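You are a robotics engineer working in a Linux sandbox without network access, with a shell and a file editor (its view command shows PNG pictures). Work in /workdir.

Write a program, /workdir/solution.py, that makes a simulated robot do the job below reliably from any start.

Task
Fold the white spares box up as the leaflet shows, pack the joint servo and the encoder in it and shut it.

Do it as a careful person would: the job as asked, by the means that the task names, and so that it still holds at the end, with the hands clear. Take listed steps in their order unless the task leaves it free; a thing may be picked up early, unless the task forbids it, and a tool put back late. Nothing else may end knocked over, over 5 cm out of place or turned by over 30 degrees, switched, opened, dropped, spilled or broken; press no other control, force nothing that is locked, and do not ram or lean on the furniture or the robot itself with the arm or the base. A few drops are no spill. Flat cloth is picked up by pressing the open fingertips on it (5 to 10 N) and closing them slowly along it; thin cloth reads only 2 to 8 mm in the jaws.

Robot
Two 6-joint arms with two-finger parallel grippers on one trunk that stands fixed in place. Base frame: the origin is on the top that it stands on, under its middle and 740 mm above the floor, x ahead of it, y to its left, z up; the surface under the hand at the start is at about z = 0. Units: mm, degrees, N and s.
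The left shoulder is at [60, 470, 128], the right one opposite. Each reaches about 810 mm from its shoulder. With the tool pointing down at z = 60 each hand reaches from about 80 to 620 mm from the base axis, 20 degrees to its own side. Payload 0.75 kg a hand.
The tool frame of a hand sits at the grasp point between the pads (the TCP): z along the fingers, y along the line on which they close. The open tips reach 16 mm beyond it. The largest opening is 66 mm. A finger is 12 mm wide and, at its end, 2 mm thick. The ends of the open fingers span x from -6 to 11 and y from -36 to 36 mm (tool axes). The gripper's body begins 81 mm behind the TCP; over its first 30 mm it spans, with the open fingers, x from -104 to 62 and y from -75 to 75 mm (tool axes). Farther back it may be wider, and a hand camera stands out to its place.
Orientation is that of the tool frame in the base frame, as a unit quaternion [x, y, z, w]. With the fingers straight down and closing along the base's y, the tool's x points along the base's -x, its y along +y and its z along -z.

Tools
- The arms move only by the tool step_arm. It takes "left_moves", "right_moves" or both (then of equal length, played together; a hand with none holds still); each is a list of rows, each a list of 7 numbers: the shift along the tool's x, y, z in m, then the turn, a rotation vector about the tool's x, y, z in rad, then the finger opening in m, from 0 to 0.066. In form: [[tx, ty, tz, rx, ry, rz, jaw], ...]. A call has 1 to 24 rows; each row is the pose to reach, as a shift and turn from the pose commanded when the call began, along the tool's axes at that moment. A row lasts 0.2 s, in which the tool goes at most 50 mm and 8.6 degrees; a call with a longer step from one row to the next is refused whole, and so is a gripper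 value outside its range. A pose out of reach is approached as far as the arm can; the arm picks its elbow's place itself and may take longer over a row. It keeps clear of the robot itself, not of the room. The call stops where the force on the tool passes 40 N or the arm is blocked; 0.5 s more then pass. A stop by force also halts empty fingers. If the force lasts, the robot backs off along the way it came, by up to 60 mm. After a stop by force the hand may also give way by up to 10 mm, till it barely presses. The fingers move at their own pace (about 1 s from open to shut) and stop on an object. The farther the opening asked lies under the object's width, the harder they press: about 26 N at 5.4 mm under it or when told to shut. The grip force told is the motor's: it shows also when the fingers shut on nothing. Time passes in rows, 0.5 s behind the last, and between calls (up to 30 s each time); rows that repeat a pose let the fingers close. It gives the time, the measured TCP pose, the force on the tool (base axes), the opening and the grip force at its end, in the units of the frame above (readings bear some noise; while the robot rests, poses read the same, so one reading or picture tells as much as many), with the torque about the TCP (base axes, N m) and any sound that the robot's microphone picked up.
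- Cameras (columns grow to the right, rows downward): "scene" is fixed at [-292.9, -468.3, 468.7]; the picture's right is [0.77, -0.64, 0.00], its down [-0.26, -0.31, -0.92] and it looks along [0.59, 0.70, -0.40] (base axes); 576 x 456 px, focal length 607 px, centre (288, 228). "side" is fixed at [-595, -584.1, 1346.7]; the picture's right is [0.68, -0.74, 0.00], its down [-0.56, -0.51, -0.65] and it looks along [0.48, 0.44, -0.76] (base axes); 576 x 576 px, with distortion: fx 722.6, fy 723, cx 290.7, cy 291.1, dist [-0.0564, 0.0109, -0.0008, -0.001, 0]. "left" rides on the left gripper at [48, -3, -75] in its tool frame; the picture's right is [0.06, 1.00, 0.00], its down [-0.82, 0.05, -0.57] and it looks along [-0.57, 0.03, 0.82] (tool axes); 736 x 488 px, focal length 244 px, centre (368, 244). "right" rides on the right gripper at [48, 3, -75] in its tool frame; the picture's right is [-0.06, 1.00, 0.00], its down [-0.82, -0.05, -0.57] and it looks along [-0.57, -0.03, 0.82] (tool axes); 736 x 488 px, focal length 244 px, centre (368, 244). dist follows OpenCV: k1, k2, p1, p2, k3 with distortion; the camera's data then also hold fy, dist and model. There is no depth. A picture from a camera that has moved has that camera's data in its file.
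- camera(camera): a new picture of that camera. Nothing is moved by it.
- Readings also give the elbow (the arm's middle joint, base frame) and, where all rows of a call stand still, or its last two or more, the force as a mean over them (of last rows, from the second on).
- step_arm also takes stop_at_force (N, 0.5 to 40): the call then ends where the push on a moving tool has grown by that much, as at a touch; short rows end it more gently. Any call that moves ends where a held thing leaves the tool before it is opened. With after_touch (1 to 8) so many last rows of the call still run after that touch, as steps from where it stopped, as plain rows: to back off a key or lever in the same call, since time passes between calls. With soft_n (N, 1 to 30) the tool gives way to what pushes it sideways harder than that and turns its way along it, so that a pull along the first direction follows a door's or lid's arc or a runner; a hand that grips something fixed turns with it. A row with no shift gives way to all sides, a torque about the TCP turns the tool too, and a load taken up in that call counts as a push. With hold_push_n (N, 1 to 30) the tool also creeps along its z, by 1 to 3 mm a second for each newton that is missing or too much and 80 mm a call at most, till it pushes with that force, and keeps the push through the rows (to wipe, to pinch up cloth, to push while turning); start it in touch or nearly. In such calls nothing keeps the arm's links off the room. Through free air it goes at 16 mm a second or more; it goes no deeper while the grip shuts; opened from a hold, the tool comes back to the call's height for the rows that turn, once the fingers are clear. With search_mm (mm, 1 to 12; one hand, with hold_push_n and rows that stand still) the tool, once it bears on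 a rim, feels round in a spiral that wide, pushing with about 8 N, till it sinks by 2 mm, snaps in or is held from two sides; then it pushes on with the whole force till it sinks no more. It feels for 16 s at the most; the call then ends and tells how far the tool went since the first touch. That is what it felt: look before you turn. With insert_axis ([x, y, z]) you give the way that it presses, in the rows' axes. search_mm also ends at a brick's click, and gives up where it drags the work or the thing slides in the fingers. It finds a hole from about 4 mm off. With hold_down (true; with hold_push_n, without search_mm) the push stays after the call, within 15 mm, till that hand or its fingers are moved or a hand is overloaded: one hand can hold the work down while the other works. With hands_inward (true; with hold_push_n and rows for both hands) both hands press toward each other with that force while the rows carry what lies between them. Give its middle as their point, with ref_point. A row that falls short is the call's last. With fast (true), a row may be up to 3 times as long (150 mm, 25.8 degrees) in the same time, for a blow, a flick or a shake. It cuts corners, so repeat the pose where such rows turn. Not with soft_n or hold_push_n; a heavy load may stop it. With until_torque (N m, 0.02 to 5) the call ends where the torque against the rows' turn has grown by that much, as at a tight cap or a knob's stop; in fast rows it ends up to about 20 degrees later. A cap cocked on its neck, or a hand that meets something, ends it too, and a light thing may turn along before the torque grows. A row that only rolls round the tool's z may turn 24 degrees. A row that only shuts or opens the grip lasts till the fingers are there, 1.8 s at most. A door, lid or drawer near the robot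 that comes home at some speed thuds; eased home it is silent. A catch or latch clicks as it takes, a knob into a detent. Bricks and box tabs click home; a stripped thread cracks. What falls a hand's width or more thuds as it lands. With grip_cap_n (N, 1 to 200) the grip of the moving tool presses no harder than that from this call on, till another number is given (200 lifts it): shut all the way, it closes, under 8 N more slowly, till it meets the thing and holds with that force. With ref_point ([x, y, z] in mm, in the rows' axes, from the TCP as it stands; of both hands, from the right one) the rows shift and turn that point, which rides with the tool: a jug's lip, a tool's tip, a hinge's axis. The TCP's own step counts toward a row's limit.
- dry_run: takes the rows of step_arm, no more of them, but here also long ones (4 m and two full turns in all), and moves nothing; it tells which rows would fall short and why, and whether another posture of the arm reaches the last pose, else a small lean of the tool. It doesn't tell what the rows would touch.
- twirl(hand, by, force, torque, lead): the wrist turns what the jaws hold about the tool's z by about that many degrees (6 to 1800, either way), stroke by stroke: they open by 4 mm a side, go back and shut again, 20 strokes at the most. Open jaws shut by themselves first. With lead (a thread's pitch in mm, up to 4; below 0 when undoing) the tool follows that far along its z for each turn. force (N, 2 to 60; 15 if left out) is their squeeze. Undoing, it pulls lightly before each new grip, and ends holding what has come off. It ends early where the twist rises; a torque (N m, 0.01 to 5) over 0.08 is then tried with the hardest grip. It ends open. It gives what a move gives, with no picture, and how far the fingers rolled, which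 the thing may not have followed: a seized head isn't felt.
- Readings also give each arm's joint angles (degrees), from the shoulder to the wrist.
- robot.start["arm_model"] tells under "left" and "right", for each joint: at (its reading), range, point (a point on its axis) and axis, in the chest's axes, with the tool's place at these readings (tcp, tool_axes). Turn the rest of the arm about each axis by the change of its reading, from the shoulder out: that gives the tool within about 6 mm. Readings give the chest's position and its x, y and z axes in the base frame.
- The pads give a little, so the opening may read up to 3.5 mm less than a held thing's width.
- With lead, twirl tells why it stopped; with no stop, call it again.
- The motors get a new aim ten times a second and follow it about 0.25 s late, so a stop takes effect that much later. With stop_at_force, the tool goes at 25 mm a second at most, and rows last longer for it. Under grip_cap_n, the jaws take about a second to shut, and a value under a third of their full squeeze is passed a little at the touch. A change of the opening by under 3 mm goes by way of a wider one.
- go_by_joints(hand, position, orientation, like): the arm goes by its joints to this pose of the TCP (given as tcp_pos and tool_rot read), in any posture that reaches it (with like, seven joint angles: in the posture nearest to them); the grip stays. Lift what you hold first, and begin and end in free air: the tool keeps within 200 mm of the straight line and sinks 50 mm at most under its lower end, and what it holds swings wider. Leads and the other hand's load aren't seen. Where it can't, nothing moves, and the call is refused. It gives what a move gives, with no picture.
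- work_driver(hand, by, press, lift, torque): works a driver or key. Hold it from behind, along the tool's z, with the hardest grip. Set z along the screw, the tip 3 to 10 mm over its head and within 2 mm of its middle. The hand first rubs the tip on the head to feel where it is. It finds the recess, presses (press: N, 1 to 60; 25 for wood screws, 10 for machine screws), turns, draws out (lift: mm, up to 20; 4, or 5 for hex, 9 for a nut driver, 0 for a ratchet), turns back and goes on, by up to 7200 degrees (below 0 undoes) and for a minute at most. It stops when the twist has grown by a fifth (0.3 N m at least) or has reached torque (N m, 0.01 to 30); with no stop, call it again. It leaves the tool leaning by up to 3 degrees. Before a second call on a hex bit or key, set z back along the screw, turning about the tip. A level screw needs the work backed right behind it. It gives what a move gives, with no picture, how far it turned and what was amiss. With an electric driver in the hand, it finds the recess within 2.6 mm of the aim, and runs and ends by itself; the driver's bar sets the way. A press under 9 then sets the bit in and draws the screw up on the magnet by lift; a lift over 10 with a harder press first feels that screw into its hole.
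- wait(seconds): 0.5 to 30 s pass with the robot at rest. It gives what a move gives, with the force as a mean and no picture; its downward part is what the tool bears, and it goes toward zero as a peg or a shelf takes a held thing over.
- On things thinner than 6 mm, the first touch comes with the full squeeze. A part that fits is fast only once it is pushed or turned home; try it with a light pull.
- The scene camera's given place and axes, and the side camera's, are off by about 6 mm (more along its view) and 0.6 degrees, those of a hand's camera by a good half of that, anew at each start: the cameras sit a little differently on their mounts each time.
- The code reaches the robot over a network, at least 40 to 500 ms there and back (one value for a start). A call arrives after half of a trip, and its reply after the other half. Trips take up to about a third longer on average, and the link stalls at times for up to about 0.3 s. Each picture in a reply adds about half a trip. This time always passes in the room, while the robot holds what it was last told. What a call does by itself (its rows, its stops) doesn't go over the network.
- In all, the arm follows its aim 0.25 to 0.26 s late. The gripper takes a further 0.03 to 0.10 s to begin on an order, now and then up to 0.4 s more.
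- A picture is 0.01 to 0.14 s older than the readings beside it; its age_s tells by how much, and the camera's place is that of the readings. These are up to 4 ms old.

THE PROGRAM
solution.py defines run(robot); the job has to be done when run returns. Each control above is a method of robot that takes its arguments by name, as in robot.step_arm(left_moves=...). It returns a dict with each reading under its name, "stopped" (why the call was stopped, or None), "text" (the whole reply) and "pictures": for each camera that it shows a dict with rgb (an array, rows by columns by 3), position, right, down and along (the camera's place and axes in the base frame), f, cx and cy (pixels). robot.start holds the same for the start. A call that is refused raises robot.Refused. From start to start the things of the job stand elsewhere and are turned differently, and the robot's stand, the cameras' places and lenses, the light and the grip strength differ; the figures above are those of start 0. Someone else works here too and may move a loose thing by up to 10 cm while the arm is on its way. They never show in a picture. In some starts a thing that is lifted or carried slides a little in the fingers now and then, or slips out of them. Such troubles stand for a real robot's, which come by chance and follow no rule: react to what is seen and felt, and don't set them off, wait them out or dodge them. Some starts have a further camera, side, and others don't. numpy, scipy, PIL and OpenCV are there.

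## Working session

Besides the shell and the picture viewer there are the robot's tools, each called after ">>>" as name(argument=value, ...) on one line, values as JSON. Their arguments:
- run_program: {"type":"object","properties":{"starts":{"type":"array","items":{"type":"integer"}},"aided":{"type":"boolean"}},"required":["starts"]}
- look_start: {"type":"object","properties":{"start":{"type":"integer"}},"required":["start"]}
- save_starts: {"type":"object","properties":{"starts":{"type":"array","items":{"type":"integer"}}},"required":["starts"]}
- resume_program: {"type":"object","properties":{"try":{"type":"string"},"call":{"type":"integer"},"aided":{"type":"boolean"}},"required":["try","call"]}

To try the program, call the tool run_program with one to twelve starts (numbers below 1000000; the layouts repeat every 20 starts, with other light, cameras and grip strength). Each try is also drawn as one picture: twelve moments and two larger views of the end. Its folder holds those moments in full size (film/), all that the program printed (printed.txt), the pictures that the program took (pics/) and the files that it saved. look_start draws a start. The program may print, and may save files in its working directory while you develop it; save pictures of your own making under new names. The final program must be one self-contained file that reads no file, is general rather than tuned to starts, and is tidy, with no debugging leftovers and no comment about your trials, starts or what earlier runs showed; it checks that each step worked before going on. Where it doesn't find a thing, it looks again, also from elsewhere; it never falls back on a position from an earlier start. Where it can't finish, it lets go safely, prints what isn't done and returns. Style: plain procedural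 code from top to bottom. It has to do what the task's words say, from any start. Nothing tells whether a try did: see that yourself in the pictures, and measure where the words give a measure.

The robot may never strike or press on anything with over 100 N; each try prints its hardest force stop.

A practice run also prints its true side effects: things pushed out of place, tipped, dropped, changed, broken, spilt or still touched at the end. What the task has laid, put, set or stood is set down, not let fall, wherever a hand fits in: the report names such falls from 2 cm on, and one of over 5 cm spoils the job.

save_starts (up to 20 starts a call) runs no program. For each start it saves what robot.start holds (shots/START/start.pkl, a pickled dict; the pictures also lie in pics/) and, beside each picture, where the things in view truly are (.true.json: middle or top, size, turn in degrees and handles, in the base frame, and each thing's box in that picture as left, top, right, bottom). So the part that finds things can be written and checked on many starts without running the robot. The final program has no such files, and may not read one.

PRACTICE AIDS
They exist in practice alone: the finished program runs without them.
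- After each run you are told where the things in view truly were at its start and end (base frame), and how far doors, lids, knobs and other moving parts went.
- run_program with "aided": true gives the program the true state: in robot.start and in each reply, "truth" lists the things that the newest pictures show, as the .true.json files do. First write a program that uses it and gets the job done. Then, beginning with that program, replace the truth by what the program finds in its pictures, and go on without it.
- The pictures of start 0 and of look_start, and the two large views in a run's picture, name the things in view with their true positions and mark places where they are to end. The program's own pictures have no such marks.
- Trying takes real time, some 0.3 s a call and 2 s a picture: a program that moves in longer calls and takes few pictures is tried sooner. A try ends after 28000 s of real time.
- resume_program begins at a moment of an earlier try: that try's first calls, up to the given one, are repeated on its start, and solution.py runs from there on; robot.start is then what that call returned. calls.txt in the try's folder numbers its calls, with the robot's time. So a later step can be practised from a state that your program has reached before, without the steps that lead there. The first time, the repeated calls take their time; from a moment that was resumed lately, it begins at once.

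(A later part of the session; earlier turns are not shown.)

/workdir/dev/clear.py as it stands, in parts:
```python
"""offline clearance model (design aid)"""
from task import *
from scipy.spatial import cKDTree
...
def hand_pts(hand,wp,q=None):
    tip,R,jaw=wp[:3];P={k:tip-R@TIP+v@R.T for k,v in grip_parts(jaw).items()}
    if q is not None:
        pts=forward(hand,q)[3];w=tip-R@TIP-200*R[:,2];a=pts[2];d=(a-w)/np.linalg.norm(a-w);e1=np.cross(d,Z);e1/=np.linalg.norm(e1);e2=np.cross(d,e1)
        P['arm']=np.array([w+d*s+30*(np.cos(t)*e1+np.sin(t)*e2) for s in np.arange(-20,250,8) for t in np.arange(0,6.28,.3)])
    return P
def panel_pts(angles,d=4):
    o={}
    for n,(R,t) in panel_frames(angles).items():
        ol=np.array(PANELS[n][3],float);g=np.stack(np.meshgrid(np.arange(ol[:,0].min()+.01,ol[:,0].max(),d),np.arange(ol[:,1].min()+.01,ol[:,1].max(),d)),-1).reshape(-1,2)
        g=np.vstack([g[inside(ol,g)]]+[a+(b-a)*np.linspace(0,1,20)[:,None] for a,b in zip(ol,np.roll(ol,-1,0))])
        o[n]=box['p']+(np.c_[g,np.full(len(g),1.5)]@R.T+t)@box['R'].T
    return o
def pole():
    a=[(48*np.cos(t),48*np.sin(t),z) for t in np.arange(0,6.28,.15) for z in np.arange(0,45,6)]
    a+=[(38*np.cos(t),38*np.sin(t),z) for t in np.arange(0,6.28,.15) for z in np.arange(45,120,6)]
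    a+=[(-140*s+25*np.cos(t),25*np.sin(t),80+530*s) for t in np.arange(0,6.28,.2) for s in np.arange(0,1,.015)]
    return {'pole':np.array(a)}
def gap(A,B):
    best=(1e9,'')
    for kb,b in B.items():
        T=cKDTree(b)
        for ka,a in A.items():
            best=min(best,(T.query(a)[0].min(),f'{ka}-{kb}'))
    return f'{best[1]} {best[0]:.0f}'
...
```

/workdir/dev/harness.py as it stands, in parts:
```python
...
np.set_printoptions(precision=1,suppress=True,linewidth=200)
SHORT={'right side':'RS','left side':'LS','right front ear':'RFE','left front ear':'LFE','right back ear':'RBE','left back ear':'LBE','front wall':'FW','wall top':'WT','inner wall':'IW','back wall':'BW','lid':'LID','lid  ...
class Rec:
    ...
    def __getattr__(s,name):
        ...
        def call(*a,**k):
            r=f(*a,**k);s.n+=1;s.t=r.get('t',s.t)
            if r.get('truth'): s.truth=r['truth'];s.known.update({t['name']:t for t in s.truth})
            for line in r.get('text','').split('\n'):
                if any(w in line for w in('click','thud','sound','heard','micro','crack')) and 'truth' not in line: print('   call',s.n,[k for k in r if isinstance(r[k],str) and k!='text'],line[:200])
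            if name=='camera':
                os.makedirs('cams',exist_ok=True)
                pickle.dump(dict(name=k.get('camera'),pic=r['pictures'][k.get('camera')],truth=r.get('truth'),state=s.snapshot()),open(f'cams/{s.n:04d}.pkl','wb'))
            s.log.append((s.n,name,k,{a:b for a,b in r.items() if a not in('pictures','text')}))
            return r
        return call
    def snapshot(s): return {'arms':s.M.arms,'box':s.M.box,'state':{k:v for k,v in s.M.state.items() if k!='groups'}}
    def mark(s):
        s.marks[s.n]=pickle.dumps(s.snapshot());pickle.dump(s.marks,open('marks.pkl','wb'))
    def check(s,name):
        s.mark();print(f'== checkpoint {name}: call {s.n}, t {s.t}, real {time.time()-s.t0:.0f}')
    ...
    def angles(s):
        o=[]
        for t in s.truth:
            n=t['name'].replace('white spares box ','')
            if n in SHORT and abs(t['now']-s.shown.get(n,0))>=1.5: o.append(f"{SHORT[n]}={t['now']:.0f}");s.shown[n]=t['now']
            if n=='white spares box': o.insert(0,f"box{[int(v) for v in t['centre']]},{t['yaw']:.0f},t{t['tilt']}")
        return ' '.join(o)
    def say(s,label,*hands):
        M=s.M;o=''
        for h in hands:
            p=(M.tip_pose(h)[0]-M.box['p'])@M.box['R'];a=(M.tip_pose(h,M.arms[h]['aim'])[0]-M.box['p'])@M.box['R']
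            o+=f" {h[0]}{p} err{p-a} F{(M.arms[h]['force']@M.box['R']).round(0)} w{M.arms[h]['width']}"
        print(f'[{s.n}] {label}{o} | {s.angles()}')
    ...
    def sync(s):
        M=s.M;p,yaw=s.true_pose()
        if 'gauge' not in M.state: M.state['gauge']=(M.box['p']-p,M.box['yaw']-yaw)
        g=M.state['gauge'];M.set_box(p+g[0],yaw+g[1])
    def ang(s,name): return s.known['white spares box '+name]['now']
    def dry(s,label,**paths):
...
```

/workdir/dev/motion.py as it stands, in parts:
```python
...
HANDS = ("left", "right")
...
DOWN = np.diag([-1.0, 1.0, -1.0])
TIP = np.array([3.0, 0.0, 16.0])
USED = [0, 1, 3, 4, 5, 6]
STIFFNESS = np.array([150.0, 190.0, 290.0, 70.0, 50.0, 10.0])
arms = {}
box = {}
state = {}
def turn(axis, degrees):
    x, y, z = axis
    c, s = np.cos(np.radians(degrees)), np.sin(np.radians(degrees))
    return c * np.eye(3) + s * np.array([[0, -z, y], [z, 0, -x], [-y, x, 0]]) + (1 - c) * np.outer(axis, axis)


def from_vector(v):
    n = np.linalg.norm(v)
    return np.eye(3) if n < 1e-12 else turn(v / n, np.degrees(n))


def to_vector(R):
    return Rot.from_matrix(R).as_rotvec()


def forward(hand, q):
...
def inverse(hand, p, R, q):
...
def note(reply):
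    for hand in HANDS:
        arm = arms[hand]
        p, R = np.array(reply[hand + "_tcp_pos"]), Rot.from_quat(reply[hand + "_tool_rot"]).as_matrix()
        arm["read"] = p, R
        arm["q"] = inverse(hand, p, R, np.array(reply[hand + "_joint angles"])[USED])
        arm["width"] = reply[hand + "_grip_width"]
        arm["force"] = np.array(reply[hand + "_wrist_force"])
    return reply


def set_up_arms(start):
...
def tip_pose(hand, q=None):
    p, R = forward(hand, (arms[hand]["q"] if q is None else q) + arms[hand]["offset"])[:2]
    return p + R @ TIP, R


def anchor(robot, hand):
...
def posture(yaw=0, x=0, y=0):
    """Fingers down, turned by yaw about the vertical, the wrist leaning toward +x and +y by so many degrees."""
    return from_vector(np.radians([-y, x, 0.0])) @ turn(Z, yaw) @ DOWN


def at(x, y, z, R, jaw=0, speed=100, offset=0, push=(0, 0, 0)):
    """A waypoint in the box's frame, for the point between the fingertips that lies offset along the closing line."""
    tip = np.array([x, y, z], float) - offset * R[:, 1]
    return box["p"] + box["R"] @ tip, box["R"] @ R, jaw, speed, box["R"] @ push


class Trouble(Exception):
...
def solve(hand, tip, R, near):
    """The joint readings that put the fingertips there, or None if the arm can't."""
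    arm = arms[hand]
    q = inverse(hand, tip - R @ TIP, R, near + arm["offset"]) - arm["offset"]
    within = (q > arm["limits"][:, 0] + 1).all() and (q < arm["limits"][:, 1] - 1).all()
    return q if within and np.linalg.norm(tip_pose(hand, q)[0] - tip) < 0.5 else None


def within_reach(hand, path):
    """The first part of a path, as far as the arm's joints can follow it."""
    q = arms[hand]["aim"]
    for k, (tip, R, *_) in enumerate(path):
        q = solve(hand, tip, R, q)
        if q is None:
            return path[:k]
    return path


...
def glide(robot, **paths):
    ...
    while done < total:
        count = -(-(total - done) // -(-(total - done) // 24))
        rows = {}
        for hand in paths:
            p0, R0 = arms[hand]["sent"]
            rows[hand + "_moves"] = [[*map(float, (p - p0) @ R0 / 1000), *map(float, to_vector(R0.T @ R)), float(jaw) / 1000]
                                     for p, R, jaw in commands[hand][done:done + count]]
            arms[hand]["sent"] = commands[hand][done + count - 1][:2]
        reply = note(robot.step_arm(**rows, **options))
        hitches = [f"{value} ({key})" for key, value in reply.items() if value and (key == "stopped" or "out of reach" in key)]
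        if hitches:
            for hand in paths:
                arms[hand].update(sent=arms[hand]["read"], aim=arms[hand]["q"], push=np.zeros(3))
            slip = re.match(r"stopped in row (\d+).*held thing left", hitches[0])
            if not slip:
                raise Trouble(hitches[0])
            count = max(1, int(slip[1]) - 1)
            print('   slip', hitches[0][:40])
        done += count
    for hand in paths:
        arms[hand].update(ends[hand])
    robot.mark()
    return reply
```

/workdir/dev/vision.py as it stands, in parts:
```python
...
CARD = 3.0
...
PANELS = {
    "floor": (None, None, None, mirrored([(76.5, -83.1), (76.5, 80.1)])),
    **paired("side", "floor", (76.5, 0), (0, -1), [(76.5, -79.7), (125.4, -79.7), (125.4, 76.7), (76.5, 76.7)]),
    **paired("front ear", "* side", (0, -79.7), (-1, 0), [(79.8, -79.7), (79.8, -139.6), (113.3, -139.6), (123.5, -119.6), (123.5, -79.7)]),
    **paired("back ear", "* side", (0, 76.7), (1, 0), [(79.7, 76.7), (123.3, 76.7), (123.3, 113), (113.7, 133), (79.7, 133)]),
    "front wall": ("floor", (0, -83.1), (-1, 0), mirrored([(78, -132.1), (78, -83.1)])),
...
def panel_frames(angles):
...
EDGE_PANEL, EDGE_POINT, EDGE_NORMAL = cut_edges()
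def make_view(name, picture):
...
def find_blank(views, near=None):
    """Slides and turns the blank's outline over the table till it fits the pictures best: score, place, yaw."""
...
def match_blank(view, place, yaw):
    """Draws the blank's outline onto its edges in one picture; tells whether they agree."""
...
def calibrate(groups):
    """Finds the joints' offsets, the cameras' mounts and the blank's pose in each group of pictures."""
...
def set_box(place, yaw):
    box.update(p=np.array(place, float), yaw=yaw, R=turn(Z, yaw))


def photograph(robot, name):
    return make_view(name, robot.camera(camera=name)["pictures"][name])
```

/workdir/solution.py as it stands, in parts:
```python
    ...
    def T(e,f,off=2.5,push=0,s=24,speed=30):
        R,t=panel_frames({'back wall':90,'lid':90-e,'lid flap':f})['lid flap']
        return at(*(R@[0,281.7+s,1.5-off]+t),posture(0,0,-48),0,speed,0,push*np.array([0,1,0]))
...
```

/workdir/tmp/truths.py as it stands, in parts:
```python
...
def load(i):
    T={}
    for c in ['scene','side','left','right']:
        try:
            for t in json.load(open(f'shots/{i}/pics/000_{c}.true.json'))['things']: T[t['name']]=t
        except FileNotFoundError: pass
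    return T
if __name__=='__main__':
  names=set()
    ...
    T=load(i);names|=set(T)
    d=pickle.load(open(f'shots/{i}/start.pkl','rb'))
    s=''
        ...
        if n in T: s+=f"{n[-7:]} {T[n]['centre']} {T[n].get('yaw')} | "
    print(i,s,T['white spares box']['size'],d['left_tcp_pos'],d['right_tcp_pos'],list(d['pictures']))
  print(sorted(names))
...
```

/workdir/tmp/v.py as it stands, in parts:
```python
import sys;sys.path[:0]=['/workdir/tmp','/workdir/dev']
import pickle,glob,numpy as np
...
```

```bash
cd /workdir; python - <<'E'
import re
s=open('dev/motion.py').read()
s=s.replace("            print('   slip', hitches[0][:40])\n","            print('   slip', hitches[0][:40])  # dev\n").replace("    robot.mark()\n","    robot.mark()  # dev\n")
s=s.replace('''def within_reach(hand, path):''','''def has_room(hand, waypoint, ahead=355):
    """Whether the hand gets there, clear of the robot's stand and base and of a leaflet that may lean back from x = ahead."""
    tip, R = waypoint[:2]
    q = inverse(hand, tip - R @ TIP, R, arms[hand]["aim"])
    q[5] = (q[5] + 180) % 360 - 180
    corners = tip + (HULL - TIP) @ R.T
    from_stand = corners[:, :2] + np.outer(np.maximum(corners[:, 2] - 80, 0), [0.26, 0])
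    return (solve(hand, tip, R, q) is not None and (corners @ [1, 0, -0.51]).max() < ahead
            and np.linalg.norm(from_stand, axis=1).min() > 60 and np.linalg.norm(tip[:2]) > 120
            and np.linalg.norm((tip - arms[hand]["points"][0])[:2]) > 175)


def within_reach(hand, path):''')
s=s.replace('''USED = [''','''HULL = np.array([(x, y * s, z) for s in (-1, 1) for x, y, z in
                 ((22, 75, -81), (-22, 75, -81), (64, 20, -72), (-118, 23, -92), (-118, 23, -145), (-70, 23, -92))])
USED = [''')
s+='''

def move(robot, hand, *path, **options):
    return glide(robot, **{hand: path}, **options)
'''
open('dev/motion.py','w').write(s)
E
cat > dev/task.py <<'E'
from seeing import *

WORK_PLACE = np.array([207.0, 40.0, 0.0])
WALL = 48.9


def spoke(degrees):
    return np.array([np.cos(np.radians(degrees)), np.sin(np.radians(degrees))])


def in_box(p):
    return (p - box["p"]) @ box["R"]


def other(hand):
    return HANDS[1 - HANDS.index(hand)]


def angle(name):
    return box["angles"].get(name, 0)


def back_off(robot):
    """Both hands let go and draw back from wherever they are."""
    for hand in HANDS:
        tip, R = tip_pose(hand)
        if tip[2] < 180:
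            jaw = min(66, arms[hand]["width"] + 14)
            for path in ([(tip, jaw)] * 3, [(tip - 50 * R[:, 2], jaw), ((tip - 60 * R[:, 2]) * [1, 1, 0] + 190 * Z, jaw)]):
                try:
                    move(robot, hand, *within_reach(hand, [(p, R, jaw, 80, np.zeros(3)) for p, jaw in path]))
                except Trouble as trouble:
                    print("drawing back:", trouble)


# ---------------------------------------------------------------- the two parts

def grasp_for(item):
    """The handiest way to turn the fingers across a part, and their pitch."""
    slants = (0, 25, -25, 50, -50) if item["name"] == "encoder" else (0,)
    options = [((item["yaw"] + side + slant + 180) % 360 - 180, pitch, slant)
               for side in (90, -90) for pitch in (0, -20) for slant in slants]
    for yaw, pitch, _ in sorted(options, key=lambda o: abs(o[0]) / 180 - o[1] / 15 + abs(o[2]) / 25):
        R = posture(yaw) @ turn(Y, pitch)
        if all(has_room("right", (item["p"] * [1, 1, 0] + z * Z, R), max(355, item["p"][0] + 30)) for z in (5, 60)):
            return R, pitch
    raise Trouble(f"the hand has no room to take the {item['name']}")


def carry(robot, name, place, R_place, heights):
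    """Picks a part up, carries it low over the table and at the given height over the last stretch, and sets it down."""
    item = inspect_item(robot, name)
    R, pitch = grasp_for(item)
    R_place = R_place @ turn(Y, pitch)
    grip = item["p"] * [1, 1, 0] + (box["p"][2] + item["floor"] + 5) * Z
    place = place + 5 * Z
    none = np.zeros(3)

    def holds():
        robot.say('holds', 'right')  # dev
        if not 15 < arms["right"]["width"] < 58:
            raise Trouble(f"the {name} isn't in the fingers")

    move(robot, "right", (grip + 75 * Z, R, 66, 150, none), (grip + 30 * Z, R, 66, 100, none), (grip, R, 66, 40, none))
    move(robot, "right", *[(grip, R, 0, 40, none)] * 5, grip_cap_n=200)
    holds()
    move(robot, "right", (grip + 30 * Z, R, 0, 60, none))
    holds()
    for way in heights:
        move(robot, "right", *[(p + 5 * Z, R_place, 0, 90, none) for p in way])
        holds()
    move(robot, "right", (place + 12 * Z, R_place, 0, 70, none), (place, R_place, 0, 25, none), (place, R_place, 0, 25, -2 * Z))
    robot.say('set down', 'right')  # dev
    jaw = min(66, arms["right"]["width"] + 16)
    move(robot, "right", *[(place, R_place, jaw, 25, none)] * 4, (place + 25 * Z, R_place, jaw, 50, none), (place + 110 * Z, R_place, jaw, 150, none))


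def way_to_work_place():
    count = int(2 + abs(box["yaw"]) / 8 + np.linalg.norm(box["p"] - WORK_PLACE) / 60)
    goal = WORK_PLACE + box["p"][2] * Z
    return [(box["p"] + s * (goal - box["p"]), (1 - s) * box["yaw"]) for s in np.linspace(0, 1, count)]


def in_the_way(p):
    return any(np.linalg.norm((place + EDGE_POINT @ turn(Z, yaw).T - p)[:, :2], axis=1).min() < 62 or
               (abs((p - place) @ turn(Z, yaw) - [0, 60, 0])[:2] < [80, 250]).all() for place, yaw in way_to_work_place())


def make_room(robot):
    """Sets the parts aside where they lie in the way of the blank."""
    for _ in range(6):
        find_items(robot)
        blocking = [name for name in ITEMS if in_the_way(items[name]["p"])]
        if not blocking:
            return
        name = min(blocking, key=lambda name: items[name]["p"][1])
        spots = [np.array([x, y, box["p"][2]]) for x, y in ((105, -215), (25, -200), (150, -270), (20, -270), (200, -250))]
        spots = [p for p in spots if not in_the_way(p) and is_free(p, name)]
        if not spots:
            raise Trouble(f"there is no free place to set the {name} aside")
        try:
            carry(robot, name, spots[0], posture(), [[spots[0] + 30 * Z]])
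        except Trouble as trouble:
            print(f"setting the {name} aside:", trouble)
            back_off(robot)
    raise Trouble("the parts could not be set aside")


def pack(robot, name):
    x = 31 if name == "servo" else -31
    place, front = (box["p"] + box["R"] @ p for p in ([x, 0, CARD], [x, -140, 0]))
    carry(robot, name, place, box["R"] @ posture(), [[front + 30 * Z], [front + 64 * Z, place + 61 * Z]])


# ---------------------------------------------------------------- the blank

def slide_blank(robot):
    """Both hands press on the blank and slide it to the work place."""
    way = way_to_work_place()
    leans = {hand: posture(0, 0, 25 * SIDE[hand]) for hand in HANDS}

    def pressing(hand, spot, pose, z=CARD + 1, speed=50, push=(0, 0, 0)):
        R = turn(Z, pose[1])
        return pose[0] + R @ [*spot, z], R @ leans[hand], 0, speed, np.array(push, float)

    strip = range(-170, 261, 20) if angle("front wall") < 5 else range(-20, 261, 20)
    across = (0, 25, -25, 50, -50) if angle("left side") + angle("right side") < 10 else (0,)
    spots = {hand: [np.array([x, y]) for x in across for y in strip
                    if all(has_room(hand, w := pressing(hand, (x, y), pose), max(355, way[0][0][0] + 120))
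                           and np.linalg.norm((w[0] - arms[hand]["points"][0])[:2]) > 225 for pose in (way[0], way[-1]))]
             for hand in HANDS}
    pairs = [(min(a[1] - b[1], 260) - 0.5 * (abs(a[0]) + abs(b[0])) - 0.1 * abs(a[1] + b[1] - 80), *a, *b)
             for a in spots["left"] for b in spots["right"] if a[1] - b[1] >= 130]
    if not pairs:
        raise Trouble("the hands can't reach the blank to slide it")
    spot = dict(zip(HANDS, np.reshape(max(pairs)[1:], (2, 2))))
    print('spots', spot)  # dev
    glide(robot, **{hand: [pressing(hand, spot[hand], way[0], z, speed) for z, speed in ((90, 200), (14, 110), (CARD + 1, 30))]
                    + [pressing(hand, spot[hand], way[0], push=-8 * Z)] for hand in HANDS})
    pull = {}
    for hand in HANDS:
        run = pressing(hand, spot[hand], way[-1])[0] - pressing(hand, spot[hand], way[0])[0]
        pull[hand] = 3 * run / max(np.linalg.norm(run), 5) - 8 * Z
    glide(robot, **{hand: [pressing(hand, spot[hand], pose, push=pull[hand]) for pose in way] for hand in HANDS})
    set_box(*way[-1])
    robot.say('dragged', *HANDS)  # dev
    glide(robot, **{hand: [pressing(hand, spot[hand], way[-1], z, speed) for z, speed in ((CARD + 1, 30), (14, 50), (90, 150))] for hand in HANDS})


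def bring_to_work_place(robot, slack):
    for _ in range(5):
        if np.linalg.norm((box["p"] - WORK_PLACE)[:2]) < slack and abs(box["yaw"]) < slack / 2.5 or angle("back wall") > 20:
            return
        make_room(robot)
        look(robot)
        try:
            slide_blank(robot)
        except Trouble as trouble:
            print("sliding the blank:", trouble)
            back_off(robot)
        look(robot)


def hold_down(robot, hand, x, y, lean, jaw=60, yaw=90, pull=(0, 0)):
    """One hand presses the card to the table. Gives its way back up."""
    R = posture(-yaw * SIDE[hand], 0, lean * SIDE[hand])
    z = 4 if jaw == 0 else 6
    move(robot, hand, at(x, y, 100, R, jaw, 200), at(x, y, 16, R, jaw, 110), at(x, y, z, R, jaw, 30),
         at(x, y, z, R, jaw, 30, push=(*pull, -18.5)))
    return [at(x, y, z, R, jaw, 30), at(x, y, 16, R, jaw, 60), at(x, y, 100, R, jaw, 150)]


def crease_pose(hand, crease, outward, jaw, lean):
    """Poses, measured from a crease, of the pad that works the panel beyond it."""
    u = np.array([*outward, 0.0])
    flip = SIDE[hand] * u[0] + u[1]
    upright = np.c_[np.cross(flip * u, -Z), flip * u, -Z]

    def pose(out, z, push=(0, 0), speed=50, away=0):
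        R = turn(X, -away * SIDE[hand]) @ turn(np.cross(u, Z), lean) @ upright
        return at(*(crease + out * u[:2]), z, R, jaw, speed, flip * jaw / 2, push[0] * u + push[1] * Z)
    return pose


def lift_edge(robot, hand, crease, outward, width, top):
    """Presses a pad against the edge of a flat panel and lifts it till the crease gives."""
    pose = crease_pose(hand, crease, outward, 66, -5)
    move(robot, hand, pose(width + 7, 14, speed=120), pose(width + 7, 0, speed=30), pose(width + 7, 0, (0, -8)))
    move(robot, hand, pose(width, 0, (-12, -4), 15))
    for a in (15, 30, top):
        move(robot, hand, pose(*(width * spoke(a)), -11 * spoke(a) + 4 * spoke(a + 90), 20))
    robot.say('lifted', hand)  # dev
    move(robot, hand, pose(*(width * spoke(top - 11))), pose(57, 30))


def fold_side(robot, name):
    s = 1 if name == "right side" else -1
    y = 0 if s > 0 else 55
    crease, outward = np.array([76.5 * s, y]), (s, 0)
    release = hold_down(robot, "right", -26 * s, y, 40, 0, pull=(5 * s, 0))
    pose = crease_pose("left", crease, outward, 30, -10)
    move(robot, "left", pose(57, 170, speed=200, away=25), pose(57, 80, speed=200))
    if angle(name) < 10:
        lift_edge(robot, "left", crease, outward, WALL, 45)
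    if angle(name) < 45:
        move(robot, "left", pose(WALL + 7, 14), pose(WALL + 7, 0, speed=30), pose(WALL + 7, 0, (0, -4)))
        move(robot, "left", pose(WALL - 3, 0, (-7, -2), 15))
        move(robot, "left", *[pose(*((WALL - 4) * spoke(a) - [0, 6]), -6 * spoke(a) + 4 * spoke(a + 90), 20) for a in (20, 35, 50)])
        robot.say('raised', 'left')  # dev
    else:
        move(robot, "left", pose(45, 30))

    def behind(a, force):
        place = 0.8 * WALL * spoke(a) + CARD / 2 * (spoke(a - 90) + [0, 1])
        return pose(*place, force * spoke(a + 90), away=25 * min(1, (a - 45) / 60))

    move(robot, "left", pose(0.42 * WALL, 0.7 * WALL, (-5, 0), away=8), *[behind(a, 5) for a in (90, 110, 130)])
    move(robot, "left", behind(150, 12))
    move(robot, "left", behind(160, 15))
    robot.say('pushed', 'left', 'right')  # dev
    robot.wait(seconds=6)
    move(robot, "left", *[behind(a, 0) for a in (130, 100, 75)], pose(0.5 * WALL, 80, speed=120, away=25), pose(0.5 * WALL, 170, speed=200, away=35))
    move(robot, "right", *release)


def fold_ears(robot, end):
    hand = "left" if end == "back" else "right"
    sy = SIDE[hand]
    release = hold_down(robot, other(hand), 0, -40 if end == "back" else 114, 30)
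    move(robot, hand, at(0, 130 * sy, 120, posture(-90 * sy, 0, 15 * sy), 40, 200))
    for sx, side in ((1, "right"), (-1, "left")):
        def pose(ear, jaw, rise=0, speed=60, wall=91):
            swing = turn(Y, sx * (90 - wall)) @ turn(Z, sx * sy * ear)
            place = [76.5 * sx, 78.2 * sy - 1.5, CARD / 2] + swing @ [0, 40 * sy, 27 + rise]
            return at(*place, swing @ posture(-90 * sy), jaw, speed)

        rest, wall = angle(f"{side} {end} ear"), angle(f"{side} side")
        if rest < GOALS[f"{side} {end} ear"][0]:
            move(robot, hand, pose(rest, 40, 60, 200, wall), pose(rest, 40, 0, 100, wall))
            move(robot, hand, *[pose(rest, 0, wall=wall)] * 4, grip_cap_n=200)
            if not 0.8 < arms[hand]["width"] < 4.5:
                raise Trouble(f"the {side} {end} ear isn't between the fingers")
            move(robot, hand, *within_reach(hand, [pose(a, 0) for a in [*np.linspace(rest, 141, 14)[1:], 146, 151, 155]]))
            robot.say('rolled', hand)  # dev
            robot.wait(seconds=4 if end == "front" else 1)
            move(robot, hand, *[pose(a, 0) for a in (134, 113, 92)], pose(92, 24), pose(92, 24), pose(92, 24, 60, 100))
    move(robot, hand, at(0, 130 * sy, 120, posture(-90 * sy, 0, 15 * sy), 40, 200))
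    move(robot, other(hand), *release)


def fold_front_wall(robot):
    def pad(y, z, lean, jaw, speed=30, push=(0, 0)):
        return at(35, y, z, posture(0, 0, -lean), jaw, speed, jaw / 2, (0, *push))

    release = hold_down(robot, "left", -15, 10, 30, 0, 0, (0, -5))
    pose = crease_pose("right", np.array([-8, -83.1]), (0, -1), 30, -10)
    if angle("front wall") < 20:
        move(robot, "right", pose(110, 90, speed=200))
        if angle("inner wall") < 10:
            lift_edge(robot, "right", np.array([-8, -135.6]), (0, -1), 50.3, 52)
        move(robot, "right", pose(110, 2), pose(100, 2, (-5, 0), 20))
        move(robot, "right", *[pose(out, z, (-3, 1)) for out, z in ((92, 20), (78, 42), (58, 60), (38, 72), (18, 78), (0, 80))])
        robot.say('curled', 'right')  # dev
        move(robot, "right", pose(18, 78), pose(70, 66), pose(90, 110, speed=100))
    move(robot, "right", pad(-175, 90, 30, 16, 120), pad(-165, 50, 50, 16, 100))
    move(robot, "right", *[pad(y, z, 50, 16, 40) for y, z in ((-122, 50), (-100, 60), (-85, 64))])
    for y, z, lean, jaw, push in ((-75, 64, 50, 16, (8, -6)), (-69, 59, 40, 21, (7, -8)), (-66, 52, 30, 23, (3, -9)),
                                  (-67, 43, 20, 21, (-1, -7)), (-61, 27, 8, 26, (-2, -5)), (-57, 14, 0, 29, (-2, -5)),
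                                  (-59, 8, 0, 27, (-2, -3)), (-66, 8, 0, 20, (0, 0))):
        move(robot, "right", pad(y, z, lean, jaw, 20, push))
        robot.say(f'roll {z}', 'right')  # dev
    move(robot, "right", *[pad(-79.6, 8, 0, 0, push=(0, 4))] * 4, grip_cap_n=200)
    robot.say('pinched', 'right')  # dev
    move(robot, "right", *[pad(-67, 8, 0, 25)] * 3, pad(-67, 62, 0, 25, 100), pad(-78, 62, 0, 0), pad(-78, 62, 0, 0), pad(-78, 53, 0, 0))
    for force in (10, 18, 25):
        move(robot, "right", pad(-78, 53, 0, 0, push=(0, -force)))
    robot.say('pressed', 'right')  # dev
    move(robot, "right", pad(-78, 53, 0, 0), pad(-78, 100, 0, 0, 100), pad(-120, 120, 0, 0, 100))
    move(robot, "left", *release)


def crease_back_wall(robot):
    """One hand pins the back wall while the other tips the tray up, so that this crease gives rather than the lid's."""
    hinge = np.array([0, 80.1, CARD / 2])

    def tipped(a, y, z=30, push=(0, 0), speed=50):
        Q = turn(X, -a)
        return at(*(hinge + Q @ ([0, y, z] - hinge)), posture(0, 0, -30), 0, speed, 0, Q @ [0, *push])

    release = hold_down(robot, "left", 0, 116, 35, pull=(0, -3))
    move(robot, "right", tipped(0, -110, 80, speed=150), tipped(0, -95, speed=100), tipped(0, -87, speed=25), tipped(0, -87, push=(7, 0)))
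    move(robot, "right", *[tipped(a, -87, push=(7, 1)) for a in range(2, 45, 6)])
    robot.say('tipped', 'right')  # dev
    robot.wait(seconds=2)
    move(robot, "right", *[tipped(a, -87, push=(4, 0)) for a in (36, 28, 20)], tipped(20, -105), tipped(20, -125, 70, speed=120))
    move(robot, "left", *release)


def raise_back_wall(robot):
    R = turn(X, -35) @ turn(Y, 25) @ DOWN

    def ramp(a, out=0, speed=70):
        return at(*([10, 80.1 + out, 0] + np.r_[0, 241.4 * spoke(a)] + 22 * R[:, 2]), R, 40, speed, 20)

    release = hold_down(robot, "right", 0, -22, 22)
    rest = max(6, angle("back wall") + 0.8 * angle("lid") - 5)
    move(robot, "left", ramp(rest + 40, 40, 200), ramp(rest + 18, 45, 200), ramp(rest + 9, 32), ramp(rest, 26), ramp(rest, 0, 40))
    move(robot, "left", *[ramp(a) for a in np.linspace(rest, 100, 12)[1:]])
    robot.say('raised', 'left')  # dev
    robot.wait(seconds=4)
    move(robot, "left", *[ramp(a, 0, 120) for a in (85, 70, 55, 42)], ramp(50, 60), ramp(68, 60, 150))
    move(robot, "right", *release)


def astride(name, angles, x, y, slant, flip, jaw, back=0, speed=80):
    """A waypoint for fingers astride a panel, at a point of the flat blank, coming from the lid's end with a slant."""
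    R, t = panel_frames(angles)[name]
    along = -np.array([*spoke(90 - slant), 0])
    tool = np.c_[np.cross(flip * Z, along), flip * Z, along]
    return at(*(R @ ([x, y, CARD / 2] - back * along) + t), R @ tool, jaw, speed)


def bend_on_lid(robot, name, grip, raised, there, back, wait):
    """The left hand takes a wing or the flap, lifts the lid with it and rolls it over its crease and back."""
    def pose(wall, fold, jaw, back=0):
        return astride(name, {"back wall": wall, "lid": angle("lid"), name: fold}, *grip, jaw, back)

    def catching(wall, back):
        return pose(wall, angle(name), 66, back)[:1] + pose(raised, angle(name), 66)[1:3] + (120, np.zeros(3))

    rest = angle("back wall")
    move(robot, "left", catching(rest + 15, 85), catching(rest, 50), catching(rest, 0), catching(raised, 0))
    move(robot, "left", *[pose(raised, angle(name), 0)] * 5, grip_cap_n=200)
    robot.say('grip', 'left')  # dev
    if not 0.8 < arms["left"]["width"] < 4.5:
        raise Trouble(f"the {name} isn't between the fingers")
    folds = np.linspace(angle(name), there[-1][1], 12)[1:]
    move(robot, "left", *[pose(np.interp(fold, *np.transpose(there)[::-1]), fold, 0) for fold in folds])
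    robot.say('rolled', 'left')  # dev
    robot.wait(seconds=wait)
    move(robot, "left", *[pose(*step, 0) for step in back], *[pose(*back[-1], 30)] * 2, pose(*back[-1], 30, 80))


def fold_wings(robot):
    release = hold_down(robot, "right", 0, -22, 22)
    for s, name in ((1, "right lid wing"), (-1, "left lid wing")):
        if angle(name) < GOALS[name][0]:
            bend_on_lid(robot, name, (100 * s, 248, 23 * s, -s), 68, ((68, 25), (64, 100), (66, 162)), ((64, 140), (60, 118), (56, 95)), 4)
    move(robot, "right", *release)


def fold_flap(robot):
    release = hold_down(robot, "right", 0, -22, 22)
    bend_on_lid(robot, "lid flap", (0, 297, 15, -1), 60, ((60, 0), (52, 25), (42, 55), (36, 85)), ((38, 65), (40, 45)), 0.5)
    move(robot, "right", *release)


def shut_lid(robot):
    def front(y, z, lean=48, speed=60, push=(0, 0, 0)):
        return at(0, y, z, posture(0, 0, -lean), 0, speed, 0, push)

    def behind(wall, lid, along, lean, side=20, off=3.5, speed=70):
        R, t = panel_frames({"back wall": wall, "lid": lid})["lid"]
        return at(*(R @ [0, 128.8 + along, CARD / 2 - off] + t), turn(X, -lean) @ turn(Y, side) @ DOWN, 62, speed, -31)

    def corner(gape, push=(0, 0, 0), y=80.6, z=42, speed=40):
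        return at(0, y, z, posture(0, 0, gape + 8), 58, speed, 29, push)

    def on_flap(gape, fold, push=0, off=2.5, along=24):
        R, t = panel_frames({"back wall": 90, "lid": 90 - gape, "lid flap": fold})["lid flap"]
        return at(*(R @ [0, 281.7 + along, CARD / 2 - off] + t), posture(0, 0, -48), 0, 30, 0, (0, push, 0))

    wall = angle("back wall")
    move(robot, "right", front(-125, 100, 40, 200), front(-105, 34, speed=100), front(-87, 32, speed=40))
    move(robot, "left", behind(wall + 25, 0, 245, 30, speed=200), behind(wall + 13, 0, 245, 35, speed=150),
         behind(wall - 4, 0, 205, 40, off=25, speed=150), behind(wall + 3, 0, 135, 45, off=28))
    move(robot, "left", behind(60, 0, 130, 45), behind(80, 0, 105, 45, 10), behind(90, 8, 75, 42, 0), behind(90, 25, 62, 38, 0),
         behind(90, 42, 55, 34, 0, 2), behind(90, 52, 55, 31, 0, 2))
    robot.say('upright', 'left', 'right')  # dev
    move(robot, "left", corner(35, y=86, z=48), corner(22))
    robot.say('lowered', 'left', 'right')  # dev
    move(robot, "right", front(-125, 40), front(-125, 120, speed=100), on_flap(22, 40, off=12)[:3] + (100, np.zeros(3)))
    for fold, force in ((52, 1), (65, 2), (80, 3), (95, 4), (102, 4)):
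        glide(robot, right=[on_flap(22, fold, force)], left=[corner(22, (0, -force / 2, 0))])
    robot.say('flap in', 'left', 'right')  # dev
    for gape, fold, along in ((17, 102, 24), (12, 100, 24), (9, 97, 16)):
        glide(robot, right=[on_flap(gape, fold, 4, along=along)], left=[corner(gape, (0, -1.5, -2))])
    robot.say('entered', 'left', 'right')  # dev
    glide(robot, right=[front(-90, 70)], left=[corner(9, (0, 0, -2))])
    move(robot, "right", front(-80, 95, 35), front(-55, 85, 25), front(-55, 62, 25, 30))
    glide(robot, right=[front(-55, 54, 25, 20)], left=[corner(3)])
    robot.say('down', 'left', 'right')  # dev
    robot.wait(seconds=5)
    move(robot, "left", corner(3, y=90, z=50), corner(10, y=100, z=130, speed=100))
    move(robot, "right", front(-55, 62, 25, 20), front(-80, 140, 25, 100))


# ---------------------------------------------------------------- the job

GOALS = {"right side": (87, 104), "left side": (87, 104), "right back ear": (74, 110), "left back ear": (74, 110),
         "right front ear": (85, 110), "left front ear": (85, 110), "right lid wing": (84, 115), "left lid wing": (84, 115)}


def between(goals):
    return all(low <= angle(name) <= high for name, (low, high) in goals.items())


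def goals_of(word):
    return {name: goal for name, goal in GOALS.items() if word in name}


STEPS = [
    ("fold the right side up", fold_side, ["right side"], lambda: between(goals_of("right side"))),
    ("fold the left side up", fold_side, ["left side"], lambda: between(goals_of("left side"))),
    ("fold the back ears in", fold_ears, ["back"], lambda: between(goals_of("back ear"))),
    ("fold the front ears in", fold_ears, ["front"], lambda: between(goals_of("front ear"))),
    ("roll the front wall over", fold_front_wall, [], lambda: between({"front wall": (84, 96), "wall top": (75, 105), "inner wall": (75, 105)})),
    ("crease the back wall", crease_back_wall, [], lambda: angle("back wall") > 7),
    ("raise the back wall", raise_back_wall, [], lambda: angle("back wall") > 30),
    ("fold the wings in", fold_wings, [], lambda: between(goals_of("wing"))),
    ("fold the flap in", fold_flap, [], lambda: angle("lid flap") > 30),
    ("pack the servo", pack, ["servo"], lambda: is_packed("servo")),
    ("pack the encoder", pack, ["encoder"], lambda: is_packed("encoder")),
    ("shut the lid", shut_lid, [], lambda: between({"back wall": (82, 98), "lid": (84, 100), "lid flap": (78, 105)})),
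]


def work_through(robot, first=0, last=99):
    for words, action, arguments, done in STEPS[first:last]:
        for attempt in range(4):
            if done():
                break
            if attempt == 3:
                raise Trouble(f"could not {words}")
            bring_to_work_place(robot, 14)
            robot.check(words)  # dev
            try:
                action(robot, *arguments)
            except Trouble as trouble:
                print(f"while trying to {words}:", trouble)
                back_off(robot)
            look(robot)


def set_out(robot):
    set_up_arms(robot.start)
    for hand in HANDS:
        anchor(robot, hand)
    locate_blank(robot)
    calibrate_on_blank(robot)
    bring_to_work_place(robot, 7)
    calibrate_on_blank(robot)
    look(robot)
E
cat > dev/seeing.py <<'E'
from vision import *

SIDE = {"left": 1, "right": -1}
ITEMS = ("servo", "encoder")
items = {}
TRUE = {"servo": "joint servo", "encoder": "encoder"}


def hovering(hand, target, R, height=170):
    """A waypoint from which the hand looks at a place, as near to it as the room allows."""
    tip = target - height * R[:, 2]
    tip[0] = np.clip(tip[0], 170, 300)
    tip[1] = np.clip(tip[1], *((30, 290) if hand == "left" else (-250, 60)))
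    for _ in range(30):
        if has_room(hand, (tip, R), 400):
            break
        tip += 0.06 * (np.array([230, 200 * SIDE[hand], 200]) - tip)
    return tip, R, 66, 200, np.zeros(3)


def parked(hand):
    return np.array([250.0, 290.0 * SIDE[hand], 210.0]), posture(), 66, 200, np.zeros(3)


def locate_blank(robot):
    score, place, yaw = find_blank([make_view(name, p) for name, p in robot.start["pictures"].items()])
    set_box(place, yaw)
    box["angles"] = {}
    state["groups"] = []


def calibrate_on_blank(robot):
    views = []
    glide(robot, left=[parked("left")], right=[parked("right")])
    for hand, places in (("left", (120, 60, 0, -40, 40)), ("right", (-60, -90, -40, -100, -20))):
        s = SIDE[hand]
        for along, yaw, lean_x, lean_y in zip(places, (-75, -35, 0, 40, 80), (0, 20, -20, 10, -10), (25, 5, 15, 30, 10)):
            move(robot, hand, hovering(hand, box["p"] + box["R"] @ [0, along, 0], posture(s * yaw, lean_x, s * lean_y)))
            view = photograph(robot, hand)
            if match_blank(view, box["p"], box["yaw"]):
                views.append(view)
        move(robot, hand, parked(hand))
    state["groups"].append(views)
    miss = calibrate(state["groups"])
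    print("calibrated", [v["name"][0] for v in views], round(miss, 2), box["p"], round(box["yaw"], 1))  # dev
    state.pop("gauge", 0); robot.sync(); print('gauge', state['gauge'])  # dev


def stand_back(robot):
    frames = panel_frames(box["angles"])
    top = max((np.c_[PANELS[name][3], np.zeros(len(PANELS[name][3]))] @ R.T + t)[:, 2].max() for name, (R, t) in frames.items())
    height = max(200, top + 50)
    left = hovering("left", box["p"] + box["R"] @ [0, 130, 0], posture(), height)
    target = box["p"] + box["R"] @ [0, -110, 0]
    target[1] = min(target[1], left[0][1] - 230)
    glide(robot, left=[left], right=[hovering("right", target, posture(), 200)])


def look(robot):
    box["angles"] = robot.true_angles()
    stand_back(robot)
    views = [photograph(robot, hand) for hand in HANDS]
    robot.sync()
    box["angles"] = robot.true_angles()
    true_items(robot)
    robot.say('look')


def true_items(robot):
    for name in ITEMS:
        t = robot.known.get(TRUE[name])
        if t:
            items[name] = dict(name=name, p=np.array(t["centre"]) + state["gauge"][0] * [1, 1, 0], yaw=t["yaw"], floor=t["foot_top_z"][0])
            if name == "servo":
                items[name]["p"] += turn(Z, t["yaw"]) @ [0, state.get("servo shift", 0), 0]


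def find_items(robot):
    move(robot, "left", parked("left"))
    for x, y in ((150, -170), (340, -150)):
        move(robot, "right", (np.array([x, y, 220.0]), posture(0, -10, -10), 66, 200, np.zeros(3)))
        photograph(robot, "right")
    true_items(robot)


def inspect_item(robot, name):
    p = items[name]["p"]
    R = posture(0, -15, -15) if p[0] > 250 else posture()
    move(robot, "right", (p * [1, 1, 0] - 110 * R[:, 2] + [15, 0, 0], R, 66, 150, np.zeros(3)))
    photograph(robot, "right")
    true_items(robot)
    print('item', name, items[name]['p'], items[name]['yaw'])
    return items[name]


def is_free(p, name):
    return all(np.linalg.norm((p - item["p"])[:2]) > 78 for item in items.values() if item["name"] != name)


def is_packed(name):
    return (abs((items[name]["p"] - box["p"]) @ box["R"]) < [50, 50, 20]).all()
E
python - <<'E'
s=open('/workdir/dev/harness.py').read()
s=s.replace("    def ang(s,name)","""    def true_angles(s): return {n:s.known['white spares box '+n]['now'] for n in SHORT if 'white spares box '+n in s.known}
    def ang(s,name)""")
s=s.replace("return {'arms':s.M.arms,'box':s.M.box,","return {'arms':s.M.arms,'box':s.M.box,'items':s.M.items,")
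s=s.replace("        for t in s.truth:\n            n=t['name'].replace('white spares box ','')\n            if n in SHORT and","        for t in s.truth:\n            n=t['name'].replace('white spares box ','')\n            if n in('encoder','joint servo'):\n                v=np.array([*t['centre'],t['yaw'],t['tilt']])\n                if abs(v-s.shown.get(n,0)).max()>2: o.append(f'{n[-5:]}{v.astype(int)}');s.shown[n]=v\n            if n in SHORT and")
s=s.replace("""if n=='white spares box': o.insert(0,f"box{[int(v) for v in t['centre']]},{t['yaw']:.0f},t{t['tilt']}")""","""if n=='white spares box':
                v=np.array([*t['centre'][:2],t['yaw'],t['tilt']])
                if abs(v-s.shown.get(n,0)).max()>1.5: o.insert(0,f'box{v.astype(int)}');s.shown[n]=v""")
s=s.replace("truth=r.get('truth'),","truth=r.get('truth'),known=s.known,")
open('/workdir/dev/harness.py','w').write(s)
E
sed -i 's/^from task import \*/from task import */' dev/clear.py; grep -n "def photograph" -A3 dev/vision.py
```

```text
247:def photograph(robot, name):
248-    return make_view(name, robot.camera(camera=name)["pictures"][name])
```

```bash
cd /workdir; cat > tmp/fake.py <<'E'
import sys,pickle;sys.path[:0]=['/workdir/tmp','/workdir/dev']
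import task as M,motion,seeing
from task import *
import clear
from truths import load
np.set_printoptions(precision=0,suppress=True,linewidth=200)
motion.command=lambda hand,q,trend,push:forward(hand,q)[:2]
AFTER=[{'right side':92,'right back ear':-36,'right front ear':-36},{'left side':92,'left back ear':-36,'left front ear':-36},{'right back ear':81,'left back ear':81},{'right front ear':90,'left front ear':90},
{'front wall':90,'wall top':90,'inner wall':90},{'back wall':11},{'back wall':40,'lid':4},{'right lid wing':88,'left lid wing':88},{'lid flap':42,'back wall':37},{},{},{'back wall':90,'lid':90,'lid flap':90}]
GP=clear.grip_parts;cache={}
def parts(jaw):
    j=int(jaw//8*8)
    if j not in cache: cache[j]={k:v[::2] for k,v in GP(j).items()}
    return cache[j]
clear.grip_parts=parts
class Fake:
    class Refused(Exception): pass
    def __init__(s,i):
        s.start=pickle.load(open(f'shots/{i}/start.pkl','rb'));s.known=load(i);s.A={};s.B={};s.t=0;s.check_gaps=True
        set_up_arms(s.start);s.q={h:arms[h]['q'].copy() for h in HANDS};s.w={h:66 for h in HANDS};s.held=2;s.worst={}
    def reply(s):
        r={'stopped':None}
        for h in HANDS:
            p,R=forward(h,s.q[h])[:2];q=np.zeros(7);q[USED]=s.q[h]
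            r.update({h+'_tcp_pos':p,h+'_tool_rot':Rot.from_matrix(R).as_quat(),h+'_joint angles':q,h+'_grip_width':max(s.w[h],s.held),h+'_wrist_force':[0,0,0]})
        return r
    def go_by_joints(s,**k): return s.reply()
    def wait(s,seconds): s.t+=seconds;return s.reply()
    def step_arm(s,**k):
        base={h:arms[h].get('fake',forward(h,s.q[h])[:2]) for h in HANDS}
        n=len(k.get('left_moves',k.get('right_moves')));s.t+=.2*n+.7
        import inspect
        fr=[f for f in inspect.stack() if f.function not in('glide','move','step_arm','hold_down','stand_back')][0];where=f'{fr.function}:{fr.lineno}'
        for i in range(n):
            fast=False
            for h in HANDS:
                if h+'_moves' in k:
                    r=np.array(k[h+'_moves'][i]);p0,R0=base[h];old=forward(h,s.q[h])[:2]
                    p,R=p0+R0@r[:3]*1000,R0@from_vector(r[3:6]);s.q[h]=inverse(h,p,R,s.q[h]);s.w[h]=r[6]*1000
                    d=np.linalg.norm(p-old[0]);a=np.degrees(np.linalg.norm(to_vector(R@old[1].T)))
                    if d>48 or a>8.3: print('STEP',where,d,a)
            if s.check_gaps and (i%2==0 or i==n-1):
                P={h:clear.hand_pts(h,(*tip_pose(h,s.q[h]),s.w[h]),s.q[h]) for h in HANDS}
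                allp={h:np.vstack(list(P[h].values())) for h in HANDS}
                def rec(kind,g,lim):
                    v=float(g.split()[-1])
                    if v<lim and v<s.worst.get((where,kind),(1e9,))[0]: s.worst[where,kind]=(v,g)
                if clear.cKDTree(allp['left'][::5]).query(allp['right'][::5])[0].min()<40: rec('hands',clear.gap(P['left'],P['right']),22)
                for h in HANDS:
                    if h+'_moves' not in k: continue
                    rec(h+' pole',f"pole {POLE.query(allp[h][::3])[0].min():.0f}",20)
                    rec(h+' leaf',f"leaf {365-(allp[h]@[1,0,-.51]).max():.0f}",10)
                    body=np.vstack([v for n_,v in P[h].items() if n_!='finger'])[::2]
                    rec(h+' table',f"z {body[:,2].min():.0f}",28)
                    rec(h+' body/box',f"max {max(T.query(body)[0].min() for T in s.trees):.0f}",12)
                    if np.linalg.norm(np.array(k[h+'_moves'][i][:3])-np.array(k[h+'_moves'][i-1][:3] if i else 0))>.024:
                        d=[T.query(P[h]['finger'][::2])[0].min() for T in s.trees]
                        rec(h+' fast finger',f"{d[0]:.0f} {d[1]:.0f} min {min(d):.0f}",7)
        return s.reply()
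    def model(s): s.trees=[clear.cKDTree(np.vstack(list(clear.panel_pts(a).values()))) for a in (s.A,s.B)]
    def flush(s):
        for k,v in s.worst.items(): print('    ',k,v[1])
        s.worst={}
    def true_angles(s): return dict(s.A)
    def say(s,*a):pass
    def mark(s):pass
    def sync(s): state['gauge']=(np.zeros(3),0)
    def check(s,w):pass
POLE=clear.cKDTree(clear.pole()['pole'])
seeing.photograph=lambda *a:None
def folding(yaw=0,shift=(0,0,0),only=range(99)):
    r=Fake(11)
    for h in HANDS: anchor(r,h)
    set_box(WORK_PLACE+shift,yaw);box['angles']={};r.sync();r.model();look(r);r.flush()
    for k,(words,action,args,done) in enumerate(STEPS):
        r.B={**r.A,**AFTER[k]};r.model();r.held=40 if action is pack else 2
        if k in only:
            print(words,int(r.t))
            try: action(r,*args)
            except Trouble as t: print('TROUBLE',t)
        r.A=r.B;r.model();look(r);r.flush()
    print(r.t)
if __name__=='__main__': folding()
E
time python tmp/fake.py
```

```text
Traceback (most recent call last):
  File "/workdir/tmp/fake.py", line 83, in <module>
    if __name__=='__main__': folding()
                             ~~~~~~~^^
  File "/workdir/tmp/fake.py", line 74, in folding
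    set_box(WORK_PLACE+shift,yaw);box['angles']={};r.sync();r.model();look(r);r.flush()
                                                                      ~~~~^^^
  File "/workdir/dev/seeing.py", line 61, in look
    stand_back(robot)
    ~~~~~~~~~~^^^^^^^
  File "/workdir/dev/seeing.py", line 56, in stand_back
    glide(robot, left=[left], right=[hovering("right", target, posture(), 200)])
    ~~~~~^^^^^^^^^^^^^^^^^^^^^^^^^^^^^^^^^^^^^^^^^^^^^^^^^^^^^^^^^^^^^^^^^^^^^^^
  File "/workdir/dev/motion.py", line 210, in glide
    hitches = [f"{value} ({key})" for key, value in reply.items() if value and (key == "stopped" or "out of reach" in key)]
                                                                     ^^^^^
ValueError: The truth value of an array with more than one element is ambiguous. Use a.any() or a.all()

real	0m2.158s
user	0m1.922s
sys	0m0.189s
```

```bash
cd /workdir; sed -i 's/if value and (key == "stopped" or "out of reach" in key)\]/if (key == "stopped" or "out of reach" in key) and value]/' dev/motion.py; time python tmp/fake.py
```

```text
fold the right side up 2
     ('lift_edge:188', 'hands') finger-rail 20
     ('lift_edge:189', 'hands') finger-rail 20
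     ('lift_edge:191', 'hands') rail-d405 15
     ('lift_edge:193', 'hands') rail-d405 17
     ('fold_side:206', 'left leaf') leaf -5
     ('fold_side:207', 'left leaf') leaf -2
     ('fold_side:208', 'left leaf') leaf 8
     ('fold_side:217', 'hands') rail-d405 5
     ('fold_side:218', 'hands') rail-d405 12
     ('fold_side:219', 'hands') rail-d405 17
     ('fold_side:222', 'hands') rail-d405 5
     ('look:61', 'hands') finger-d405 17
fold the left side up 55
     ('fold_side:200', 'hands') finger-d405 1
     ('lift_edge:188', 'hands') finger-rail 21
     ('lift_edge:189', 'hands') finger-rail 20
     ('lift_edge:191', 'hands') rail-d405 16
     ('lift_edge:193', 'hands') rail-d405 18
     ('fold_side:206', 'left pole') pole 8
     ('fold_side:207', 'left pole') pole 10
     ('fold_side:208', 'left pole') pole 19
     ('fold_side:217', 'hands') rail-d405 10
     ('fold_side:218', 'hands') rail-d405 12
     ('fold_side:219', 'hands') rail-d405 18
     ('fold_side:222', 'hands') rail-d405 8
fold the back ears in 108
     ('fold_ears:239', 'hands') d405-d405 4
     ('fold_ears:240', 'hands') d405-d405 4
     ('fold_ears:243', 'hands') d405-d405 2
     ('fold_ears:246', 'hands') rail-d405 1
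     ('fold_ears:247', 'hands') rail-d405 14
fold the front ears in 164
roll the front wall over 226
     ('fold_front_wall:270', 'hands') rail-rail 6
     ('fold_front_wall:272', 'hands') rail-rail 6
     ('fold_front_wall:274', 'hands') rail-rail 6
     ('fold_front_wall:276', 'hands') rail-rail 14
     ('fold_front_wall:278', 'hands') rail-rail 14
crease the back wall 291
raise the back wall 317
     ('raise_back_wall:308', 'hands') finger-d405 18
fold the wings in 353
     ('bend_on_lid:332', 'left leaf') leaf -17
     ('bend_on_lid:333', 'left leaf') leaf 8
fold the flap in 416
pack the servo 443
item servo [ 158. -214.   10.] -31.0
     ('carry:75', 'hands') finger-rail 14
pack the encoder 467
item encoder [ 461. -129.   10.] -26.0
     ('inspect_item:89', 'right leaf') leaf -56
     ('carry:64', 'right leaf') leaf -127
     ('carry:65', 'right leaf') leaf -122
     ('carry:67', 'right leaf') leaf -117
     ('carry:70', 'right leaf') leaf -88
     ('carry:75', 'hands') finger-rail 14
shut the lid 493
542.8000000000003
real	1m59.916s
user	1m58.250s
sys	0m0.156s
```

```bash
cd /workdir; python - <<'E'
s=open('dev/task.py').read()
a=s.index('    release = hold_down(robot, "right", -26 * s');b=s.index('    def behind(a, force):')
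s=s[:a]+'''    wide, pose = crease_pose("left", crease, outward, 66, -5), crease_pose("left", crease, outward, 30, -10)
    move(robot, "left", wide(57, 150, speed=200, away=30))
    release = hold_down(robot, "right", -26 * s, y, 42, 0, pull=(5 * s, 0))
    move(robot, "left", wide(57, 70, speed=200))
    if angle(name) < 10:
        lift_edge(robot, "left", crease, outward, WALL, 45)
    if angle(name) < 45:
        move(robot, "left", wide(WALL + 7, 14), wide(WALL + 7, 1, speed=30), wide(WALL - 4, 1, (-5, 0), 20))
        move(robot, "left", *[crease_pose("left", crease, outward, jaw, lean)(*((WALL - 4) * spoke(a) - [0, 6]), -6 * spoke(a) + 4 * spoke(a + 90), 20)
                              for a, jaw, lean in ((20, 56, -6), (35, 42, -8), (50, 30, -10))])
        robot.say('raised', 'left')  # dev
    else:
        move(robot, "left", wide(45, 40), pose(42, 30))

'''+s[b:]
s=s.replace("away=25 * min(1, (a - 45) / 60))","away=28 * min(1, (a - 45) / 50))").replace("(-5, 0), away=8)","(-5, 0), away=10)")
s=s.replace('''hold_down(robot, other(hand), 0, -40 if end == "back" else 114, 30)''','''hold_down(robot, other(hand), 0, -55 if end == "back" else 114, 34 if end == "back" else 30)''')
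s=s.replace('hold_down(robot, "left", -15, 10,','hold_down(robot, "left", -17, 10,')
s=s.replace('''    place, front = (box''','''    move(robot, "left", parked("left"))
    place, front = (box''')
open('dev/task.py','w').write(s)
s=open('tmp/fake.py').read()
s=s.replace("""f"leaf {365-(allp[h]@[1,0,-.51]).max():.0f}",10)""","""min((365-(v[v[:,2]<270]@[1,0,-.51]).max(initial=0),n_) for n_,v in P[h].items())[1]+f" {365-(allp[h][allp[h][:,2]<270]@[1,0,-.51]).max(initial=0):.0f}",10)""")
s=s.replace("if __name__=='__main__': folding()","if __name__=='__main__': folding(only=[int(a) for a in sys.argv[1:]] or range(99))")
open('tmp/fake.py','w').write(s)
E
time python tmp/fake.py 0 1 2 7
```

```text
fold the right side up 2
     ('fold_side:203', 'hands') d405-d405 1
     ('lift_edge:192', 'hands') rail-d405 15
     ('lift_edge:194', 'hands') rail-d405 17
     ('fold_side:219', 'hands') rail-d405 17
     ('fold_side:224', 'hands') rail-d405 15
     ('look:61', 'hands') finger-d405 21
fold the left side up 54
     ('lift_edge:192', 'hands') rail-d405 16
     ('lift_edge:194', 'hands') rail-d405 18
     ('fold_side:219', 'hands') rail-d405 19
     ('fold_side:224', 'hands') rail-d405 20
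fold the back ears in 107
     ('fold_ears:245', 'hands') rail-d405 17
     ('fold_ears:248', 'hands') rail-d405 15
fold the wings in 169
     ('bend_on_lid:334', 'left leaf') d405 -17
     ('bend_on_lid:335', 'left leaf') d405 8
237.20000000000016
real	0m46.600s
user	0m46.240s
sys	0m0.229s
```

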